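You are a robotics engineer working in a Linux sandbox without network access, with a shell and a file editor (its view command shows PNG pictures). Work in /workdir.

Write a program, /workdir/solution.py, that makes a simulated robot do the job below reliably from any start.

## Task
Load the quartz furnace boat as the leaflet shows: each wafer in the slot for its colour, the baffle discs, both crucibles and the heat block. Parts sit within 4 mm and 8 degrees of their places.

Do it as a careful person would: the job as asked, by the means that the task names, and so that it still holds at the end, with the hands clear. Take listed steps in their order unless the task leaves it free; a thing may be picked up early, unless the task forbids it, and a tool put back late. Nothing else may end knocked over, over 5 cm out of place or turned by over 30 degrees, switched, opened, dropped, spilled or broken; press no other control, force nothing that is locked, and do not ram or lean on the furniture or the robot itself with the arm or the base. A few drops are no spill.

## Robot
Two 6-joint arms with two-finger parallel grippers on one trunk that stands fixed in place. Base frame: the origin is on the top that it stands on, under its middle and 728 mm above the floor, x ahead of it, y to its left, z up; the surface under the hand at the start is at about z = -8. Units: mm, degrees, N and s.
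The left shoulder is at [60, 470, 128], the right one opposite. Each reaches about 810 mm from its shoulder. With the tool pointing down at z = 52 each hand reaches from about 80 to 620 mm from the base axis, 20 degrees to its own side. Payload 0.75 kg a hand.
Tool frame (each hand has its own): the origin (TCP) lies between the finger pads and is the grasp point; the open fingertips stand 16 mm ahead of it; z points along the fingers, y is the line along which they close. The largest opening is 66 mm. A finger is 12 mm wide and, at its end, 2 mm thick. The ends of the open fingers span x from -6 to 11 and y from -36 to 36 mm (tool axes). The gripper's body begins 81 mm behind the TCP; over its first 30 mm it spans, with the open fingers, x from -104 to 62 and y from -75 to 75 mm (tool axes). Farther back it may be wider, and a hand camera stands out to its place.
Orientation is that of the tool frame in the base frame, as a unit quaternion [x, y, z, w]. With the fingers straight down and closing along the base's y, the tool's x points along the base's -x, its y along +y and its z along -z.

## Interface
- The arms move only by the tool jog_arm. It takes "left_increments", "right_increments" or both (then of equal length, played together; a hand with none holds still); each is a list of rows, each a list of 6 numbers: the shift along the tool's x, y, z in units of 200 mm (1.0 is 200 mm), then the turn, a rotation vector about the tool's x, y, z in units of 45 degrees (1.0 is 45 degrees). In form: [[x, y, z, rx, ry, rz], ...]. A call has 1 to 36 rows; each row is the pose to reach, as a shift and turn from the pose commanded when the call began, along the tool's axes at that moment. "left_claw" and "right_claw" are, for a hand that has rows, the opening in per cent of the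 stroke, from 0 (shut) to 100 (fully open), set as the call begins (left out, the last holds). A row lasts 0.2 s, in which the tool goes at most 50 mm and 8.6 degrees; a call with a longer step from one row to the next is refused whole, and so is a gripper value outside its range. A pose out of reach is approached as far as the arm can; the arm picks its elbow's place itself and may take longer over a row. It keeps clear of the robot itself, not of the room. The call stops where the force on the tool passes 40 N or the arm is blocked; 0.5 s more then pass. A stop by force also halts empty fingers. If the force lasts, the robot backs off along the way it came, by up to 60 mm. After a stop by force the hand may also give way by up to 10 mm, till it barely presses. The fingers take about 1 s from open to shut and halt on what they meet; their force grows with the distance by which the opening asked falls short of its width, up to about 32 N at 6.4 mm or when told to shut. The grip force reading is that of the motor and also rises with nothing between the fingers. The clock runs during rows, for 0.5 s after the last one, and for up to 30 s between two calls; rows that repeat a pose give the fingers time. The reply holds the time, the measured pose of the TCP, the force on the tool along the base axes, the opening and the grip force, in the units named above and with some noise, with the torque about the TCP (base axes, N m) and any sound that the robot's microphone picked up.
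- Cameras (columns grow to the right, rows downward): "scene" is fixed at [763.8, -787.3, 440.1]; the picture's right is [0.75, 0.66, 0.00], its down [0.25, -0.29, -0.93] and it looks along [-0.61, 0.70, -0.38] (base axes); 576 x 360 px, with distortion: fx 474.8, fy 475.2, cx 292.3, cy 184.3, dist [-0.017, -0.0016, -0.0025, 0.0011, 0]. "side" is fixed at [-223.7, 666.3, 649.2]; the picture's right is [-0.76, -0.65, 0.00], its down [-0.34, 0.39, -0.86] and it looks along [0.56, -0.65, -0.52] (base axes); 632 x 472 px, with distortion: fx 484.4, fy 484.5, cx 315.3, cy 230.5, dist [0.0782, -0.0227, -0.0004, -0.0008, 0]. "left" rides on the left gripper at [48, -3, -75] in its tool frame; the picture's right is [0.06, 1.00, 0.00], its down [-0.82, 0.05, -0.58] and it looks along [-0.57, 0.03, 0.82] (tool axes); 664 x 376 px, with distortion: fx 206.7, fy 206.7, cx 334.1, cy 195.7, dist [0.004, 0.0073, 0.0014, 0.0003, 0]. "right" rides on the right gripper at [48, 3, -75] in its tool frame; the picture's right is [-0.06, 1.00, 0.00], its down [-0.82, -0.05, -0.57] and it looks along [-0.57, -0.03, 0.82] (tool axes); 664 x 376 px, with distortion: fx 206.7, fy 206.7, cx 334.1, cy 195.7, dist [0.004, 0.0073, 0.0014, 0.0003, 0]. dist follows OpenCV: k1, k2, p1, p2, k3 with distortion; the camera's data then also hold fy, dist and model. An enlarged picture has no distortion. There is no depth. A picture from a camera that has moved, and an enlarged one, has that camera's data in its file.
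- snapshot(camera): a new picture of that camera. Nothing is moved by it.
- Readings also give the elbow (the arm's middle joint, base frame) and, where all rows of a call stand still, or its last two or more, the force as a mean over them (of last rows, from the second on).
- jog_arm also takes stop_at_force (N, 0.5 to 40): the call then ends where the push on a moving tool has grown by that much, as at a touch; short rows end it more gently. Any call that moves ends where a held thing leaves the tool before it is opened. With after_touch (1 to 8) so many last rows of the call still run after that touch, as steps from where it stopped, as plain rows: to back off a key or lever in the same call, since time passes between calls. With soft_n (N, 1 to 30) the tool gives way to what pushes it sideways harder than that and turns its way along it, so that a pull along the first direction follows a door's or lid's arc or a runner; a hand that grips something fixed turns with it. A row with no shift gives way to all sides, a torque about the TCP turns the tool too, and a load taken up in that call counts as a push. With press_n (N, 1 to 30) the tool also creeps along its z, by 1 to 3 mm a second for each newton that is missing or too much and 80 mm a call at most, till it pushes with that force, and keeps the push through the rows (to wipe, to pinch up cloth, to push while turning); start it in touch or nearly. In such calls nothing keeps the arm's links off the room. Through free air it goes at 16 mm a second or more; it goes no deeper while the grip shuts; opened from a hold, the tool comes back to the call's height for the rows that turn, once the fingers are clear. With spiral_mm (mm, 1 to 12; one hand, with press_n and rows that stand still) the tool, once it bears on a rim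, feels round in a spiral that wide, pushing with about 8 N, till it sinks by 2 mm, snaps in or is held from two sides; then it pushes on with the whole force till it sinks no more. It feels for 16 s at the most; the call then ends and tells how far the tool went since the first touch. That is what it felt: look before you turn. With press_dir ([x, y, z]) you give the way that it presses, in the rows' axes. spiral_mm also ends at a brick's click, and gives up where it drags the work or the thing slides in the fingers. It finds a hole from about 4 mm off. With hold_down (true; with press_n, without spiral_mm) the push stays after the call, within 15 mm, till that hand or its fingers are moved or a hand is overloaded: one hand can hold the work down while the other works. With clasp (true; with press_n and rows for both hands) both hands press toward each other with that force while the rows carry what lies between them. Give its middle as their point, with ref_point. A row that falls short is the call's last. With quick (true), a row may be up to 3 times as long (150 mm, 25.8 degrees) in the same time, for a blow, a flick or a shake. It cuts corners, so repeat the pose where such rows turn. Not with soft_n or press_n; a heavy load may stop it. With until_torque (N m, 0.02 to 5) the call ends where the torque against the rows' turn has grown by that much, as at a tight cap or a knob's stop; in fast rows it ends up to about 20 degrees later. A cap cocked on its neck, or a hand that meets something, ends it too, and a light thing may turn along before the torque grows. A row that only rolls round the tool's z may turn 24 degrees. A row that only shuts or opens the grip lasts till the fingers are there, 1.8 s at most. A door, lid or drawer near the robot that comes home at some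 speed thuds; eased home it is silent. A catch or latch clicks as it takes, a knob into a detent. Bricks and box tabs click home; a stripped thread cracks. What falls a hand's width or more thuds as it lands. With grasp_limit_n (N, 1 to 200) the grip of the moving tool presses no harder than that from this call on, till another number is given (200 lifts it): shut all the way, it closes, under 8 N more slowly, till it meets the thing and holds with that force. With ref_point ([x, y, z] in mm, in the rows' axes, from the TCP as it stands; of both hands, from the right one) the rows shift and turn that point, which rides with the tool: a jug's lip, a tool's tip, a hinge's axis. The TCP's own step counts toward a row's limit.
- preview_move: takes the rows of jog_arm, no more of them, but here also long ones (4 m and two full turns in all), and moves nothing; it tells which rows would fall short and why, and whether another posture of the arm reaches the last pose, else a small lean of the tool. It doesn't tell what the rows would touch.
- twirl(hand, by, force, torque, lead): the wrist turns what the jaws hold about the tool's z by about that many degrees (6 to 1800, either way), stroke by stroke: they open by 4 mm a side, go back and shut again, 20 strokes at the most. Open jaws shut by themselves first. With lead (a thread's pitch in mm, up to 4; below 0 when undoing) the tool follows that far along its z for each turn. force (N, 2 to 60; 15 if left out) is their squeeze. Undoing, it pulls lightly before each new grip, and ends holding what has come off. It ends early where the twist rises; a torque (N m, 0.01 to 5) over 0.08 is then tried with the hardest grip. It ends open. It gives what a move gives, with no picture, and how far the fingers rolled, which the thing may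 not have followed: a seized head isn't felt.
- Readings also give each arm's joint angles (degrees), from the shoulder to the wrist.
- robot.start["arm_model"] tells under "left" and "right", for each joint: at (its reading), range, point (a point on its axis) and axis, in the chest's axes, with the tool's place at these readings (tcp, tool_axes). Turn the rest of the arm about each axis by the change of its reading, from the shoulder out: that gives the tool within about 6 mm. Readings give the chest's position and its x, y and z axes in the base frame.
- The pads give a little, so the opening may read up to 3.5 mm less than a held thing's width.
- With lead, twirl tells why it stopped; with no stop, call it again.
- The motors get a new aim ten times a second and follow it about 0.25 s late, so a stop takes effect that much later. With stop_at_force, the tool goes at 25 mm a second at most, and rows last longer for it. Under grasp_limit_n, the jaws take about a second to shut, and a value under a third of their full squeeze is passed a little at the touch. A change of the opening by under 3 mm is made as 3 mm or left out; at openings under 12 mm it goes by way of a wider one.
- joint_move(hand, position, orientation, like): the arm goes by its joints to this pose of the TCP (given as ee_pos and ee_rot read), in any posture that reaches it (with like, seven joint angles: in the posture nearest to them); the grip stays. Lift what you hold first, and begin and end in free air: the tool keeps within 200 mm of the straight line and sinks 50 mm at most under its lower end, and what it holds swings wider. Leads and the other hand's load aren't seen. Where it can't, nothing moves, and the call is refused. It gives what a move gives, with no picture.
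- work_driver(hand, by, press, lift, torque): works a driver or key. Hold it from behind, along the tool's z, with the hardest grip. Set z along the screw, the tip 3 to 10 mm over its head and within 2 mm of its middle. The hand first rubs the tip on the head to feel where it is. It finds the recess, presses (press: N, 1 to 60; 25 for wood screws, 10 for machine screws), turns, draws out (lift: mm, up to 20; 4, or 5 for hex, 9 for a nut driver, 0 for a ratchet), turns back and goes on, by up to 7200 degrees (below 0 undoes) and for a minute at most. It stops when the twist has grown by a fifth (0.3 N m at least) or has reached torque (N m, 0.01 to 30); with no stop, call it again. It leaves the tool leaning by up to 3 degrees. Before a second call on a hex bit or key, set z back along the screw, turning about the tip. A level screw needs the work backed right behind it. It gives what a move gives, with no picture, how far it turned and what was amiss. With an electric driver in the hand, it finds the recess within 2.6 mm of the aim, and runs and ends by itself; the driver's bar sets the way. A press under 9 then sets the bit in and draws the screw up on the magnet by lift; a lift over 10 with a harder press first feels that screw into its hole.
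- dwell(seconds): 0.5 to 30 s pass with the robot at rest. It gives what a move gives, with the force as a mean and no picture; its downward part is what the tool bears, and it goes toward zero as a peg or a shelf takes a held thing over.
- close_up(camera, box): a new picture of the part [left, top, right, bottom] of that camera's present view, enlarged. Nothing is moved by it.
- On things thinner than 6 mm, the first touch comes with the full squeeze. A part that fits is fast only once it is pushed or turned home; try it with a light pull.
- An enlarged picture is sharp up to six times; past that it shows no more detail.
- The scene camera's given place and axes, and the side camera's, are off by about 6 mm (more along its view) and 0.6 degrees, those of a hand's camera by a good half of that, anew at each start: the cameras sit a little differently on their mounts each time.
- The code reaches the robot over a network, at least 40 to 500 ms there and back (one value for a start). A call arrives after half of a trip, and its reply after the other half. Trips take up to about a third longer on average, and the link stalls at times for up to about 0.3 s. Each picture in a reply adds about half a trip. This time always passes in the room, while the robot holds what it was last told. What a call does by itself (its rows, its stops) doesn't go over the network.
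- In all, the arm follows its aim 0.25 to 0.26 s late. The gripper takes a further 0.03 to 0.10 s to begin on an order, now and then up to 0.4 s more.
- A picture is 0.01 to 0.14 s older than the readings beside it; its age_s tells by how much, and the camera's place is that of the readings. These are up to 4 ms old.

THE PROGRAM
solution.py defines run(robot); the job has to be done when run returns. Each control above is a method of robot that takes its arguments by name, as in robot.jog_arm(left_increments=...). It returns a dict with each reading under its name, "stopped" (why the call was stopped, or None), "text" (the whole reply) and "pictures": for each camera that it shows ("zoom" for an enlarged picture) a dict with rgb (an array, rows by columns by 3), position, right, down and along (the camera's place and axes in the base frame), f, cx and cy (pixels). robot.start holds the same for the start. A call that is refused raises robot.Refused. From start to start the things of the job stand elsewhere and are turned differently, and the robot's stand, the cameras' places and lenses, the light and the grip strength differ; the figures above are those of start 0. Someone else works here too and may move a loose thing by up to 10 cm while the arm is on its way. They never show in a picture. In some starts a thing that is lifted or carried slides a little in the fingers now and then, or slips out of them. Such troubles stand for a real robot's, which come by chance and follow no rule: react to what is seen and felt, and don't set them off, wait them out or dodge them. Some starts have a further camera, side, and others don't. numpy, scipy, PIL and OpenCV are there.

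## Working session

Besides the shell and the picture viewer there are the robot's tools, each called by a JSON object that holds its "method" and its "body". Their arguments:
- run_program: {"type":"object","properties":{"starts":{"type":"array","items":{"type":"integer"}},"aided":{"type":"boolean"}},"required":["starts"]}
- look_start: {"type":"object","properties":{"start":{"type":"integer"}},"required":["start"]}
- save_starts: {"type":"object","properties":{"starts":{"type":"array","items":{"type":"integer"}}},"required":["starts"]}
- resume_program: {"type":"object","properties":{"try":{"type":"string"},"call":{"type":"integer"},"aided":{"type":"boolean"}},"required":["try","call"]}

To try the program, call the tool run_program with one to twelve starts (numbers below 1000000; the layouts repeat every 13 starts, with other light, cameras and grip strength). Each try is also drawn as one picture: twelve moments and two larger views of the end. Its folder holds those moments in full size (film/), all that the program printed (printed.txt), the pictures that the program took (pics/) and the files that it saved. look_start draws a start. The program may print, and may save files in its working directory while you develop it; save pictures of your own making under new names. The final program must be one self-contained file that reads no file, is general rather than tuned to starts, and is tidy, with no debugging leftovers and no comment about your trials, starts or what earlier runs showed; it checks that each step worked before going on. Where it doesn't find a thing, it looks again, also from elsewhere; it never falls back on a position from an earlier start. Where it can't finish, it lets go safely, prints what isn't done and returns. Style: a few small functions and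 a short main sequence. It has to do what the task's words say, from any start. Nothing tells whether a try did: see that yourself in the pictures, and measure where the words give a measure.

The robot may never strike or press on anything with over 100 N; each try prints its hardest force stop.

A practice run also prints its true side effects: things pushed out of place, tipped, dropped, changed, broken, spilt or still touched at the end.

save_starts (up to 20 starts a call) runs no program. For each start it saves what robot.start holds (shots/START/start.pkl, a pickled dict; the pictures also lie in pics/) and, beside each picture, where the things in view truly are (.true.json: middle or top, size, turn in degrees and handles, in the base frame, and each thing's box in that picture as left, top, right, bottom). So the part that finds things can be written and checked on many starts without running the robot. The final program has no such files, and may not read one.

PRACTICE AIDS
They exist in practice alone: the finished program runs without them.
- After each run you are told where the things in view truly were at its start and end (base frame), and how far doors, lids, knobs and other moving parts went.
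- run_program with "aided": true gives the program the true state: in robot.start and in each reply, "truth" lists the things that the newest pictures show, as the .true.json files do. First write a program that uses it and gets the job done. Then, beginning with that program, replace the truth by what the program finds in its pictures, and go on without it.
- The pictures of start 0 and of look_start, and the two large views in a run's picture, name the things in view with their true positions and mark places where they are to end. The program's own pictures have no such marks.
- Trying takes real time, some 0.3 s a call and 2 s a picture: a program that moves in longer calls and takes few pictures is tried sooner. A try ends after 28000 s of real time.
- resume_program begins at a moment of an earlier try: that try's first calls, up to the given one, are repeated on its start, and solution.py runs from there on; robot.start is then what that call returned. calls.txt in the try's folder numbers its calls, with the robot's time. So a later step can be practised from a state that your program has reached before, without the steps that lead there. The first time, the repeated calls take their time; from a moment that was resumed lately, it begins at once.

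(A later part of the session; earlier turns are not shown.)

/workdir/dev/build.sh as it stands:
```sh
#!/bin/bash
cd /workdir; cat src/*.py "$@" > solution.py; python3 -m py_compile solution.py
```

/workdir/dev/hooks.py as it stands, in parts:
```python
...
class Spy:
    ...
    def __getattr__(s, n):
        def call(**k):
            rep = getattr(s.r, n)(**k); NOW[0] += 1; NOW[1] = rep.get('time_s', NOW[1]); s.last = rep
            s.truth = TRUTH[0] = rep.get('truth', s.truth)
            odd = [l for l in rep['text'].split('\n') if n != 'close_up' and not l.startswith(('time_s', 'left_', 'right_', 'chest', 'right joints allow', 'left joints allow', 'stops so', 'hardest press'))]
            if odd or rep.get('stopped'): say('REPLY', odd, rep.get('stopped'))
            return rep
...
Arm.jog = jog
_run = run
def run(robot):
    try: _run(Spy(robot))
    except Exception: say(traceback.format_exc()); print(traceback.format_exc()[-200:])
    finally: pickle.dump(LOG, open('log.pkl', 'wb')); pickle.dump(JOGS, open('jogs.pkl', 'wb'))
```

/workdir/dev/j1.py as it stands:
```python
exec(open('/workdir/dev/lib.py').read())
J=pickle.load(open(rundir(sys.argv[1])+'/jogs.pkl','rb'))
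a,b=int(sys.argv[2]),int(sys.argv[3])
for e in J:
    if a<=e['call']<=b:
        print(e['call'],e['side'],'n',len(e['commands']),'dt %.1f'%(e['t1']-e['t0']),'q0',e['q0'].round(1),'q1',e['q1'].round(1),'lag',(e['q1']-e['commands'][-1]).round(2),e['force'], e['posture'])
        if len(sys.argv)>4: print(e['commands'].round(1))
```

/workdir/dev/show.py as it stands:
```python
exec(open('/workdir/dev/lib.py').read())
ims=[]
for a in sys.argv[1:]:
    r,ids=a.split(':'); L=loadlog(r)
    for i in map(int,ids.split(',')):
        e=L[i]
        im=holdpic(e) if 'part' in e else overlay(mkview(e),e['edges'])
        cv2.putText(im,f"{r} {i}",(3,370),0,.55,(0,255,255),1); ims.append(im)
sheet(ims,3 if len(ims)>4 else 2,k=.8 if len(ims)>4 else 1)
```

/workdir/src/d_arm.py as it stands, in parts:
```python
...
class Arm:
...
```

```bash
cd /workdir; cp -r src /workdir/dev/src_021; grep -A1 easing runs/021*/dev.txt | grep -v "1.0 0 0 0.0" | grep -A1 easing | cut -c1-150; grep -B12 -A22 TROUBLE runs/021_start133/dev.txt | cut -c1-150; grep -h REPLY runs/021*/dev.txt | grep -v "in reach\|would fall" | cut -c1-200 | head
```

```text
runs/021_start113/dev.txt:[136 198s] easing 0.5 3 0 0.0
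runs/021_start113/dev.txt-[136 198s] plan coated wafer of slot 6 right 8.1 [-87. -45.  -4.] [0. 0. 0.]
--
runs/021_start22/dev.txt:[132 202s] easing 0.5 3 0 0.0
runs/021_start22/dev.txt-[132 202s] plan coated wafer of slot 6 right 8.2 [-87. -45.  -4.] [0. 0. 0.]
[291 578s] PART sulfur crucible [100.81 354.12  13.15]
[294 589s] REPLY ['every row is in reach'] None
[294 589s] easing 1.0 0 0 0.0
[294 589s] plan sulfur crucible left 41.6 [-18.   0.   0.] [90.  0.  0.]
[296 595s] match#143 fit 0.78 n 65 innov [-2.84 -1.1  -0.02  0.16 -0.49 -0.27] maha 2.3 hand [102.48 351.37  94.58] cpu 0.1
[298 597s] match#144 fit 0.79 n 47 innov [-0.66 -0.24  0.15 -0.03 -0.01 -0.04] maha 0.8 hand [101.31 356.    43.76] cpu 0.1
[301 601s] match#145 fit 0.00 n 31 innov [ 0.  0.  0.  0.  0. -0.] maha 0.0 hand [ 99.46 356.34  13.02] cpu 0.0
[303 605s] opening 25.1 miss [-0.96 -1.15 -0.41  0.19 -0.07 -0.25]
[303 605s] squeeze left 26.0 32.2 22.7 1.42
[304 607s] squeeze left 26.0 32.1 22.7 1.41
[305 610s] REPLY ['stopped in row 8 (left hand): the held thing left the tool; the commanded pose is now the measured one'] stopped in row 8 (left han
[305 610s] squeeze left 26.0 23.7 22.7 1.04
[307 613s] TROUBLE sulfur crucible it is not in the fingers
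[313 630s] match#146 fit 0.72 n 101 innov [ 0.21  0.59  0.27 -0.2   0.01  0.18] maha 0.9 hand [ -4.07 164.75  40.11] cpu 0.1
[313 630s] SEATED sulfur crucible False
[315 632s] match#148 fit 0.91 n 110 innov [-0.08  0.11 -0.17 -0.14 -0.04  0.07] maha 0.6 hand [ -7.25 161.91  63.87] cpu 0.1
[315 632s] SEATED sulfur crucible False
[318 641s] match#150 fit 0.94 n 684 innov [-0.18  0.18 -0.22 -0.18 -0.06 -0.08] maha 0.7 hand [ -83.87 -111.87  253.09] cpu 0.2
[320 645s] match#151 fit 0.95 n 874 innov [ 0.33 -0.18  0.08  0.03 -0.04 -0.02] maha 0.6 hand [  25.05 -127.84  248.48] cpu 0.2
[322 648s] match#152 fit 0.00 n 0 innov [ 0. -0.  0.  0.  0. -0.] maha 0.0 hand [  84.91 -126.87  247.11] cpu 0.0
[324 653s] match#153 fit 0.00 n 14 innov [-0. -0.  0. -0.  0.  0.] maha 0.0 hand [ 71.48  61.36 249.19] cpu 0.0
[326 656s] match#154 fit 0.94 n 1053 innov [-0.36 -0.48  0.32  0.03  0.04  0.04] maha 0.7 hand [ 11.57  41.99 249.27] cpu 0.2
[328 660s] match#155 fit 0.92 n 506 innov [-0.33  0.09 -0.25 -0.   -0.06 -0.07] maha 0.5 hand [-111.54   86.63  254.55] cpu 0.1
[331 669s] REPLY ['every row is in reach'] None
[331 669s] easing 1.0 0 0 0.0
[331 669s] plan sulfur crucible left 42.1 [-21. -10.   0.] [ 90. -10.   0.]
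[333 675s] match#156 fit 0.84 n 58 innov [ 0.09  0.26  0.27 -0.04  0.11  0.02] maha 0.5 hand [100.37 359.    92.84] cpu 0.1
[335 677s] match#157 fit 0.84 n 44 innov [-0.04  0.11  0.07 -0.03  0.08  0.11] maha 0.5 hand [101.85 362.82  43.62] cpu 0.1
[337 680s] match#158 fit 0.00 n 24 innov [ 0.  0.  0. -0.  0.  0.] maha 0.0 hand [106.5  359.74  15.06] cpu 0.0
[338 683s] opening 25.1 miss [ 0.58  0.38  0.23 -0.11  0.01  0.26]
[338 683s] squeeze left 26.0 31.7 22.7 1.40
[339 685s] squeeze left 26.0 31.6 22.7 1.39
[342 695s] match#159 fit 0.98 n 138 innov [-1.11 -1.47  0.84  0.15  0.13  0.21] maha 1.9 hand [  1.04 167.56 117.96] cpu 0.1
[342 695s] squeeze left 26.0 31.9 22.7 1.41
[342 695s] hold#160 [ 1.29 -0.1   0.93 -0.02 -1.02  0.2 ] true-est [-0.9  2.2 -1.4]
[305 610s] REPLY ['stopped in row 8 (left hand): the held thing left the tool; the commanded pose is now the measured one'] stopped in row 8 (left hand): the held thing left the tool; the commanded po
```

```bash
cd /workdir; python3 dev/j1.py 021_start133 309 315 | cut -c1-165; grep -h "opening" runs/021*/dev.txt | sed 's/.*miss \[//; s/\]//' | python3 -c "
import sys,numpy as np
np.set_printoptions(precision=2,suppress=True)
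D=np.loadtxt(sys.stdin); print(D.std(0),abs(D).max(0))"; grep -h " down \|wiggled" runs/021*/dev.txt | sed 's/.*\] down \([a-z]*\)[^[]*\[/\1 /; s/\] in_hand \[/ /; s/\]//' | python3 -c "
import sys,numpy as np
np.set_printoptions(precision=2,suppress=True)
R=[l.split() for l in sys.stdin]
for k in ('coated','dummy','baffle','oxide','sulfur','heat'):
    D=np.array([r[1:] for r in R if r[0]==k],float); print(k,len(D),D.mean(0)[:3],D.std(0)[:3],abs(D).max(0))
print([r for r in R if 'wiggled' in r])"; python3 - <<'E'
p='/workdir/dev/hooks.py'; s=open(p).read()
s=s.replace('_run = run\n','''_go = Arm.go; GOES = []
def go(arm, *goals, **k):
    a = arm.hand; _go(arm, *goals, **k)
    GOES.append(dict(call=NOW[0], side=arm.side, a=a, goal=goals[-1], b=arm.hand, q=arm.q, held=arm.held and arm.held.name, **k))
Arm.go = go
_run = run
''').replace("pickle.dump(JOGS,","pickle.dump(GOES, open('goes.pkl', 'wb')); pickle.dump(JOGS,")
s=s.replace("if n != 'close_up' and","if n not in ('close_up', 'preview_move') and")
open(p,'w').write(s)
E
dev/build.sh dev/hooks.py
```

```text
310 left n 20 dt 4.8 q0 [-34.3  15.   82.6   3.2  84.6 -15.5] q1 [ -1.6 -21.8 110.5   3.9  94.    0.8] lag [-0.02  0.97  0.03 -0.21 -0.4  -0.06] [7.0, -0.2, 3.6] [1.
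311 right n 36 dt 8.1 q0 [  5.3 -18.2 107.7  -1.3  89.9   2. ] q1 [ 65.3  52.   41.8  -1.2  86.9 154.1] lag [-0.11  3.07  0.73  0.93 -0.26 -0.02] [8.6, 19.5, 0.6] [6
312 right n 1 dt 1.0 q0 [ 65.3  52.   41.8  -1.2  86.9 154.1] q1 [ 65.3  52.   42.   -1.1  86.7 154.1] lag [-0.13  3.07  0.86  1.04 -0.43 -0.03] [8.8, 19.6, 1.3] [65
314 right n 4 dt 2.3 q0 [ 65.3  51.9  42.1  -1.2  86.7 154.1] q1 [ 64.4  44.2  52.2   1.8  79.4 152.3] lag [ 0.2   3.01  1.22  0.72 -0.7  -0.04] [7.5, 18.1, 0.7] [64
[1.17 0.49 0.9  0.18 0.24 0.26] [4.56 1.55 2.88 0.41 0.51 0.68]
coated 36 [0.16 0.26 0.6 ] [0.33 0.32 0.43] [ 0.97  0.86  2.17 12.31  0.    9.18]
dummy 12 [0.04 0.05 0.54] [0.5  0.4  0.41] [1.36 0.64 1.61 8.88 0.   9.46]
baffle 12 [ 0.14 -0.02  0.79] [0.34 0.39 1.2 ] [0.94 0.71 3.8  6.26 0.   9.  ]
oxide 6 [0.45 0.5  0.33] [0.27 0.63 0.6 ] [0.81 1.7  0.93 1.15 0.1  0.69]
sulfur 6 [ 0.29 -0.38  1.26] [0.39 0.71 0.72] [0.73 1.44 2.38 1.68 0.16 2.24]
heat 6 [-0.44  0.21 -0.41] [0.24 0.76 0.44] [0.82 1.52 1.21 1.87 0.37 5.1 ]
[['[279', '475s', 'wiggled', '[-0.54', '0.34', '0.83]'], ['[255', '518s', 'wiggled', '[', '0.66', '-0.04', '1.77]']]
```

```bash
cd /workdir && python3 dev/j1.py 021_start133 311 314 v | cut -c1-60 | tail -20; python3 dev/show.py 021_start133:146,148,155,156
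```

```text
 [ 61.1  29.1  62.9  -2.2  86.3 134.6]
 [ 62.1  32.8  57.3  -2.2  88.2 138.9]
 [ 63.   36.5  51.5  -2.3  90.3 142.7]
 [ 63.8  40.2  45.5  -2.3  92.6 146. ]
 [ 64.4  43.8  39.4  -2.3  95.1 148.8]
 [ 64.8  47.3  33.2  -2.3  97.8 151. ]
 [ 65.2  50.6  27.3  -2.3 100.5 152.6]
 [ 65.4  53.4  22.1  -2.3 102.9 153.6]
 [ 65.5  54.7  19.6  -2.3 104.1 154. ]
 [ 65.5  50.4  26.4  -2.2  99.7 154. ]
 [ 65.5  48.7  34.2  -2.2  93.8 154.1]
 [ 65.5  48.3  39.3  -2.1  89.1 154.1]
 [ 65.5  48.9  41.1  -2.1  87.2 154.1]]
312 right n 1 dt 1.0 q0 [ 65.3  52.   41.8  -1.2  86.9 154.1
[[ 65.5  48.9  41.1  -2.1  87.2 154.1]]
314 right n 4 dt 2.3 q0 [ 65.3  51.9  42.1  -1.2  86.7 154.1
[[ 65.   46.7  44.9   0.   84.5 153.5]
 [ 64.5  43.1  49.    0.7  81.6 152.7]
 [ 64.2  41.2  51.    1.   80.1 152.3]
 [ 64.2  41.2  51.    1.   80.1 152.3]]
```

View /workdir/dev/a.png

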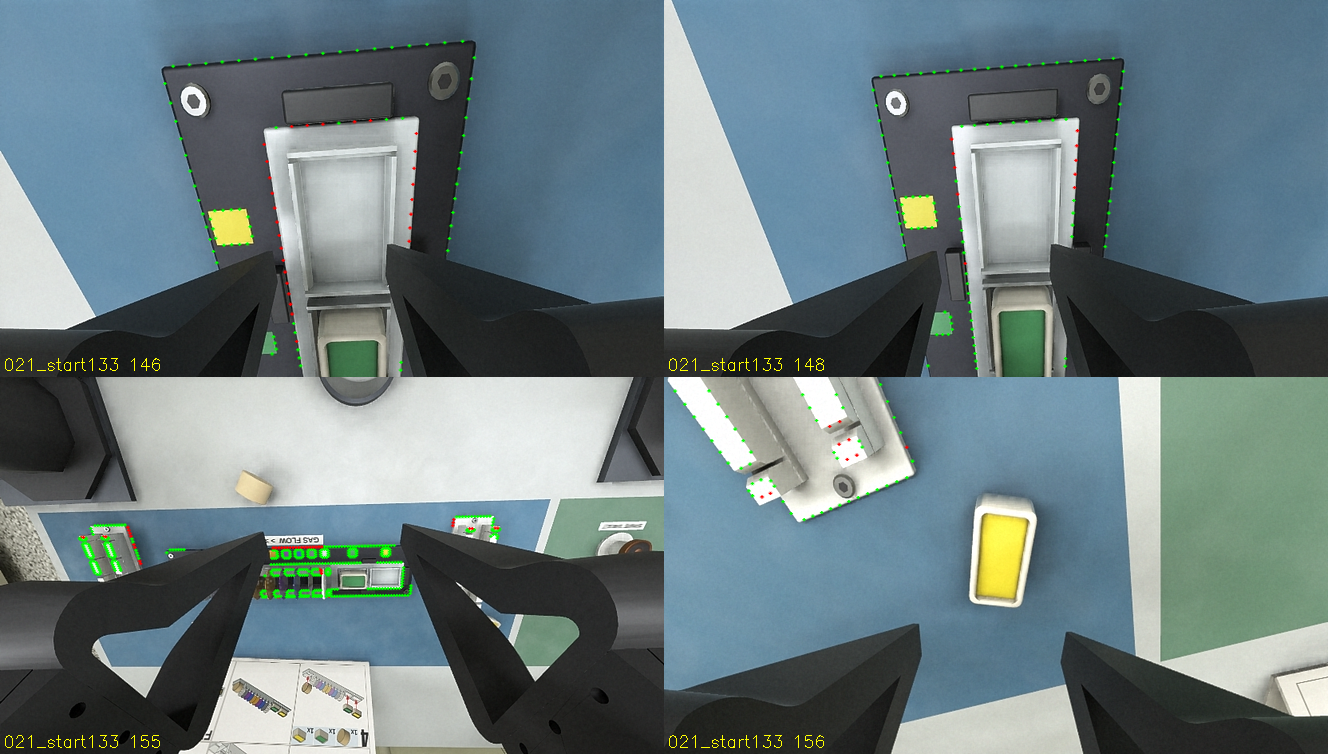

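```bash
cd /workdir && wc -l src/*.py && cat src/a_geom.py src/b_vision.py
```

```text
  111 src/a_geom.py
  240 src/b_vision.py
  158 src/c_parts.py
  334 src/d_arm.py
  304 src/e_job.py
 1147 total
"""Load the quartz furnace boat in the leaflet's order.

All poses are 4 x 4 matrices in mm. Unless said otherwise they are in the boat's frame: the origin on
the bench under the boat's middle, x across the boat away from the robot, y along it to the left, z up.
A hand's pose is that of the point between its fingertips. The arms' readings are only roughly true,
so each hand finds its pose by matching the edges of the boat and racks in its camera's picture.
"""
import itertools
from dataclasses import dataclass, replace

import cv2
import numpy as np
from numpy.linalg import inv, norm
from scipy.optimize import least_squares, linear_sum_assignment
from scipy.spatial.transform import Rotation

# ---------------------------------------------------------------- the work

SLOT_Y = -136.0 + 22.0 * np.arange(10)
POCKET_Y = (110.0, 166.0)
CRADLE_Y = -175.5
MARKS = np.array([(-42.0, y, 8.2) for y in (*SLOT_Y, *POCKET_Y)])
DUMMY_MARK = np.array([0.84, 0.847, 0.881])
RACKS = ((-14.9, -304.8), (-14.9, 304.8))
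RACK_X = (-60.0, -30.0, 0.0, 30.0, 60.0)
DISC_R, RACK_SEAT_Z, BOAT_SEAT_Z = 25.3, 35.1, 40.7
BOAT_TOP, RACK_TOP = 37.8, 31.9
RACK_BASE = (81.8, 30.2, 5.9)

# ---------------------------------------------------------------- the robot

SHOULDER = {"left": np.array([60.0, 470.0, 128.0]), "right": np.array([60.0, -470.0, 128.0])}
ELBOW, FOREARM, WRIST = np.array([59.55, 0.0, 300.0]), 300.0, 199.75
STROKE = 66.0
DOWN = np.diag([-1.0, 1.0, -1.0])


class Trouble(Exception):
    """A step did not work."""


def turn(axes, degrees):
    return Rotation.from_euler(axes, degrees, degrees=True).as_matrix()


def pose(position=(0, 0, 0), rotation=np.eye(3)):
    matrix = np.eye(4)
    matrix[:3, :3], matrix[:3, 3] = rotation, position
    return matrix


def nudge(step):
    """The pose for a shift (mm) and a rotation vector (degrees)."""
    return pose(step[:3], cv2.Rodrigues(np.radians(step[3:]))[0])


def step_between(a, b):
    """The shift and rotation vector that lead from pose a to pose b, along a's axes."""
    change = inv(a) @ b
    return np.r_[change[:3, 3], Rotation.from_matrix(change[:3, :3]).as_rotvec(degrees=True)]


def moved(matrix, points):
    return np.asarray(points, float) @ matrix[:3, :3].T + matrix[:3, 3]


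def raised(matrix, height):
    return pose((0, 0, height)) @ matrix


def turn_between(a, b):
    return norm(step_between(a, b)[3:])


def nearest(poses, other):
    return min(poses, key=lambda matrix: turn_between(matrix, other))


def hand_pose(position, yaw=0.0, tilt=0.0):
    """Fingers down, closing across the heading yaw, and pointing toward it by tilt."""
    return pose(position, turn("ZY", [yaw, -tilt]) @ DOWN)


FINGERTIP = pose((2.0, 0.0, 15.0))


def tool_from_joints(side, q):
    """The TCP's pose in the base frame."""
    upper = turn("ZY", q[:2])
    fore = upper @ turn("y", q[2])
    tool = fore @ turn("ZYZ", q[3:])
    return pose(SHOULDER[side] + upper @ ELBOW + fore[:, 2] * FOREARM + tool[:, 2] * WRIST, tool)


def joints_from_tool(side, tool):
    wrist = tool[:3, 3] - tool[:3, 2] * WRIST - SHOULDER[side]
    upper, crook = norm(ELBOW), np.arctan2(ELBOW[0], ELBOW[2])
    bend = np.arccos(np.clip((wrist @ wrist - upper ** 2 - FOREARM ** 2) / (2 * upper * FOREARM), -1, 0.995))
    lean = np.arctan2(norm(wrist[:2]), wrist[2]) - np.arctan2(FOREARM * np.sin(bend), upper + FOREARM * np.cos(bend))
    q = np.degrees([np.arctan2(wrist[1], wrist[0]), lean - crook, bend + crook])
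    rest = turn("ZY", [q[0], q[1] + q[2]]).T @ tool[:3, :3]
    return np.r_[q, np.degrees([np.arctan2(rest[1, 2], rest[0, 2]), np.arccos(np.clip(rest[2, 2], -1, 1)),
                                np.arctan2(rest[2, 1], -rest[2, 0])])]


def leverage(q):
    """The share of its greatest load that the arm's weight puts on the shoulder and on the elbow."""
    upper, fore = np.sin(np.radians([q[1] + 11, q[1] + q[2]]))
    return np.array([0, (upper + fore) / 2, fore, 0, 0, 0])


# ---------------------------------------------------------------- edges to be seen
# An edge point is a row of: place (3), direction (3), sign (1 where it is brighter on its left as seen
# from above, -1 where darker, 0 if unknown), and a side (3) from which the edge is no outline.

def line_edge(a, b, sign, not_from=(0, 0, 0), spacing=3.5):
    a, b = np.array(a, float), np.array(b, float)
    count = max(2, int(norm(b - a) / spacing))
    places = a + np.outer((np.arange(count) + 0.8) / (count + 0.6), b - a)
    return np.c_[places, np.tile([*(b - a) / norm(b - a), sign, *not_from], (count, 1))]


def face_edges(x0, x1, y0, y1, z, sign, outline=False, spacing=3.5):
    corners = [(x0, y0, z), (x1, y0, z), (x1, y1, z), (x0, y1, z), (x0, y0, z)]
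    outward = np.array([(0, -1, 0), (1, 0, 0), (0, 1, 0), (-1, 0, 0)]) * outline
    return np.vstack([line_edge(a, b, sign, out, spacing) for a, b, out in zip(corners, corners[1:], outward)])


def slab_edges(x0, x1, y0, y1, z0, z1, sign):
    return np.vstack([face_edges(x0, x1, y0, y1, z0, sign, spacing=5),
                      face_edges(x0, x1, y0, y1, z1, sign, outline=True, spacing=5)])


def tooth_edges(slots, wide, top, end):
    """The tops of two rows of teeth along y; the slots numbered in wide are cut for thick discs."""
    gaps = [3.8 if i in wide else 2.5 for i in range(len(slots))]
    starts = [slots[0] - end, *np.add(slots, gaps)]
    ends = [*np.subtract(slots, gaps), slots[-1] + end]
    return np.vstack([face_edges(x, x + 10.1, a, b, top, 1) for a, b in zip(starts, ends) for x in (-23.6, 13.5)])


def moved_edges(matrix, edges):
    rotation = matrix[:3, :3].T
    return np.c_[moved(matrix, edges[:, :3]), edges[:, 3:6] @ rotation, edges[:, 6], edges[:, 7:] @ rotation]


def fixed_edges():
    parts = [face_edges(x - 7.1, x + 7.1, y - 6.65, y + 6.65, z, 1) for x, y, z in MARKS]
    parts += [slab_edges(-52, 39.9, -215, 215, 2, 6.7, -1), slab_edges(-23.9, 23.9, -197.4, 197.4, 8.1, 11.4, 1),
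              tooth_edges(SLOT_Y, (0, 9), BOAT_TOP, 10)]
    length, width, height = RACK_BASE
    for x, y in RACKS:
        parts += [slab_edges(x - length, x + length, y - width, y + width, 1.0, height, 1),
                  moved_edges(pose((x, y, 0), turn("z", 90)), tooth_edges(RACK_X, (2,), RACK_TOP, 7))]
    return np.vstack(parts)


def fixed_boxes():
    """The fixed solids, each as its lowest and highest corner."""
    boxes = [(-52, -215, 0, 39.9, 215, 6.7), (-23.9, -197.4, 8, 23.9, 197.4, 11.4),
             (-23.6, -146, 11, -13.5, 72, BOAT_TOP), (13.5, -146, 11, 23.6, 72, BOAT_TOP),
             (-17, 84, 11, 17, 192, 19), (-25, -197, 11, 25, -155, 27), (96, -212, 0, 156, -172, 20)]
    boxes += [(x, y - 11, 8, x + 6, y + 11, 16) for x in (-30.5, 24.5) for y in (-176, 138)]
    boxes += [(-16, y, 8, 16, y + 7, 16) for y in (-205.5, 198.5)]
    length, width, height = RACK_BASE
    for x, y in RACKS:
        boxes += [(x - length, y - width, 0, x + length, y + width, height)]
        boxes += [(x - 67, y + side, height, x + 67, y + side + 10.1, RACK_TOP) for side in (-23.6, 13.5)]
    return np.array(boxes, float).reshape(-1, 2, 3)


EDGES, BOXES = fixed_edges(), fixed_boxes()


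def fixed_distance(points):
    points = np.asarray(points)[..., None, :]
    return norm(np.maximum(BOXES[:, 0] - points, points - BOXES[:, 1]).clip(0), axis=-1).min(-1)


def on_bench(at):
    return fixed_distance((*at[:2, 3], 0)) > 5


def finger_outline(opening, side):
    """A finger's outline as its hand's camera sees it, in the hand's frame."""
    corners = np.array([(10.85, 15.05, -30), (5, 1.5, 0), (5, -0.07, 0), (-5, -0.13, 0), (-19.6, 3.98, -40)])
    return (corners + (0, opening / 2, 0)) * (1, side, 1)


def finger_edges(opening):
    return np.vstack([line_edge(a, b, -side, spacing=1.0) for side in (-1, 1)
                      for a, b in itertools.pairwise(finger_outline(opening, side))])


def in_sight(points, eye, parts):
    """Which points have no fixed solid and none of the parts between them and the eye."""
    rays = eye - points
    rays = rays / norm(rays, axis=1, keepdims=True) + 1e-9
    spans = (BOXES + [[0.15], [-0.15]] - points[:, None, None]) / rays[:, None, None]
    free = (spans.max(2).min(2) < np.maximum(spans.min(2).max(2), 0)).all(1)
    for part in parts:
        local, along = moved(inv(part.at), points), rays @ part.at[:3, :3]
        enter, leave = np.sort((np.array([[-0.5], [0.5]]) * part.width - local[:, 1]) / along[:, 1], axis=0)
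        local, along = local[:, ::2], along[:, ::2]
        closest = np.clip(-(local * along).sum(1) / (along * along).sum(1), np.maximum(enter, 0), leave)
        free &= (leave < 0.1) | (norm(local + along * closest[:, None], axis=1) > part.radius - 0.05)
    return free


# ---------------------------------------------------------------- matching edges in a picture

@dataclass
class View:
    """An undistorted picture, its lens, its camera's pose, the colour of white in it, and where the fingers are."""
    rgb: np.ndarray
    focal: float
    centre: np.ndarray
    camera: np.ndarray
    white: np.ndarray
    fingers: np.ndarray

    @property
    def eye(self):
        return self.camera[:3, 3]

    def pixels(self, points, camera=None):
        local = moved(inv(self.camera if camera is None else camera), points)
        return local[..., :2] / np.maximum(local[..., 2:], 1.0) * self.focal + self.centre

    def on_level(self, pixels, z):
        """Where the pixels' rays meet the level z."""
        rays = np.c_[(np.atleast_2d(pixels) - self.centre) / self.focal, np.ones(np.size(pixels) // 2)]
        rays = rays @ self.camera[:3, :3].T
        return self.eye + rays * ((z - self.eye[2]) / np.minimum(rays[:, 2:], -0.05))

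    def inside(self, pixels, margin=4):
        return ((pixels >= margin) & (pixels < np.array(self.rgb.shape[1::-1]) - margin - 1)).all(-1)

    def colour(self, points):
        return np.median(sample(self.rgb, self.pixels(points)), 0) / self.white

    def slopes(self, points):
        """How the points' pixels change with a nudge of the camera: points x 2 x 6."""
        return np.stack([(self.pixels(points, self.camera @ nudge(0.01 * step)) - self.pixels(points)) / 0.01
                         for step in np.eye(6)], -1)

    def normals(self, edges):
        along = self.pixels(edges[:, :3] + 0.1 * edges[:, 3:6]) - self.pixels(edges[:, :3])
        return np.c_[along[:, 1], -along[:, 0]] / (norm(along, axis=1, keepdims=True) + 1e-9)


def sample(image, pixels):
    grid = np.float32(pixels).reshape(-1, pixels.shape[-2], 2)
    values = cv2.remap(image, grid, None, cv2.INTER_LINEAR, borderMode=cv2.BORDER_REPLICATE)
    return values.reshape(pixels.shape[:-1] + image.shape[2:])


def search_camera(view, edges, spread):
    """Move the view's camera to the best of many poses drawn from the covariance spread."""
    edges = edges[::max(1, len(edges) // 250)]
    random = np.random.default_rng(0)
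    scale = np.linalg.cholesky(spread)
    normals, slopes = view.normals(edges), view.slopes(edges[:, :3]) @ scale
    doubt = np.sqrt((slopes ** 2).sum((1, 2)).mean())
    widest = 2.5 * view.focal / np.median(norm(edges[:, :3] - view.eye, axis=1))
    best, width = np.zeros((1, 6)), 1.3
    while True:
        blur = np.clip(doubt * width / 3, 1.2, max(widest, 1.2))
        grey = cv2.GaussianBlur(view.rgb.mean(2), (0, 0), blur)
        gradient = np.dstack([cv2.Sobel(grey, -1, 1, 0), cv2.Sobel(grey, -1, 0, 1)]) * np.float32(blur / 100)
        tries = np.vstack([best, best[np.arange(3000) % len(best)] + width * random.normal(size=(3000, 6))])
        pixels = view.pixels(edges[:, :3], view.camera @ nudge(scale @ best[0]))
        contrast = np.tanh((sample(gradient, pixels + np.einsum("pij,tj->tpi", slopes, tries - best[0])) * normals).sum(2))
        score = np.where(edges[:, 6] == 0, abs(contrast), contrast * edges[:, 6]).mean(1) - 0.003 * (tries ** 2).sum(1)
        best, width = tries[np.argsort(-score)[:40]], width / 2
        if doubt * width < 1.5:
            view.camera = view.camera @ nudge(scale @ best[0])
            return


def edge_offsets(view, edges, reach):
    """For each edge point, the pixels along its normal to the picture's edge; nan where there is none."""
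    offsets = np.arange(-reach - 1, reach + 1.1, 0.5)
    grid = view.pixels(edges[:, :3])[:, None] + view.normals(edges)[:, None] * offsets[:, None]
    colours = sample(cv2.GaussianBlur(view.rgb, (0, 0), 0.8), grid)
    change = colours[:, 2:] - colours[:, :-2]
    strength = norm(change, axis=2) * np.where(change.sum(2) * edges[:, 6:7] < 0, -1, 1)
    before, here, after = strength[:, :-2], strength[:, 1:-1], strength[:, 2:]
    peaks = np.where((here >= before) & (here > after) & (here > 5), here, 0) / (1 + (offsets[2:-2] / reach) ** 2)
    at = np.arange(len(edges)), peaks.argmax(1)
    fine = 0.25 * (before[at] - after[at]) / np.minimum(before[at] - 2 * here[at] + after[at], -1e-6)
    return np.where(peaks[at] > 0, offsets[2:-2][at[1]] + fine, np.nan)


def adjust_camera(view, points, targets, normals, guess, spread, tolerance):
    """Move the camera so that the points meet their target pixels along the normals; give its covariance."""
    for _ in range(4):
        slopes = np.einsum("pi,pij->pj", normals, view.slopes(points))
        misses = ((targets - view.pixels(points)) * normals).sum(1)
        weighted = slopes.T * (0.7 / (1 + (misses / tolerance) ** 2))
        left = inv(weighted @ slopes + inv(spread))
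        view.camera = view.camera @ nudge(left @ (weighted @ misses + inv(spread) @ step_between(view.camera, guess)))
    return left


def match_edges(view, edges_in, spread):
    """Correct the view's camera by the edges edges_in(view); give its covariance and the share that fit."""
    guess, left = view.camera, spread
    if len(edges_in(view)) < 40:
        return spread, 0.0
    search_camera(view, edges_in(view), spread)
    for reach in (6, 4, 3, 2):
        edges = edges_in(view)
        offsets = edge_offsets(view, edges, reach) if len(edges) else np.zeros(0)
        found = np.isfinite(offsets)
        if found.sum() < 25:
            return spread, 0.0
        points, normals = edges[found, :3], view.normals(edges[found])
        targets = view.pixels(points) + normals * offsets[found, None]
        left = adjust_camera(view, points, targets, normals, guess, spread, reach / 4)
    return left, np.mean(abs(edge_offsets(view, edges, 3)) < 1.0)


def level_map(view, z, half=450):
    """The picture laid flat on the level z at 1 px per mm, and the x, y of its first row and column."""
    origin = view.eye[:2] - half
    x, y = np.mgrid[:2 * half, :2 * half]
    pixels = view.pixels(np.dstack([x + origin[0], y + origin[1], np.full(x.shape, z)]))
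    return sample(view.rgb, pixels) * view.inside(pixels, 0)[..., None], origin


def find_marks(view):
    """The x, y of the twelve colour marks beside the boat, or None."""
    flat, origin = level_map(view, MARKS[0, 2])
    bright = cv2.GaussianBlur(flat.max(2), (0, 0), 1)
    dark, light = cv2.erode(bright, np.ones((19, 19))), cv2.dilate(bright, np.ones((7, 7)))
    spots = (bright > (dark + light) / 2) & (bright > 1.25 * dark + 8)
    _, _, stats, centres = cv2.connectedComponentsWithStats(np.uint8(spots), connectivity=4)
    square = (stats[:, 2:4].min(1) > 8) & (stats[:, 2:4].max(1) < 23) & (stats[:, 4] > 90)
    centres = centres[square, ::-1] + origin
    length = MARKS[-1, 1] - MARKS[0, 1]
    for first, last in itertools.permutations(centres, 2):
        if abs(norm(last - first) / length - 1) < 0.15:
            expected = first + np.outer((MARKS[:, 1] - MARKS[0, 1]) / length, last - first)
            misses = norm(expected[:, None] - centres, axis=2)
            pairs = linear_sum_assignment(misses ** 2)
            if misses[pairs].max() < 14:
                return centres[pairs[1]]
    return None
```

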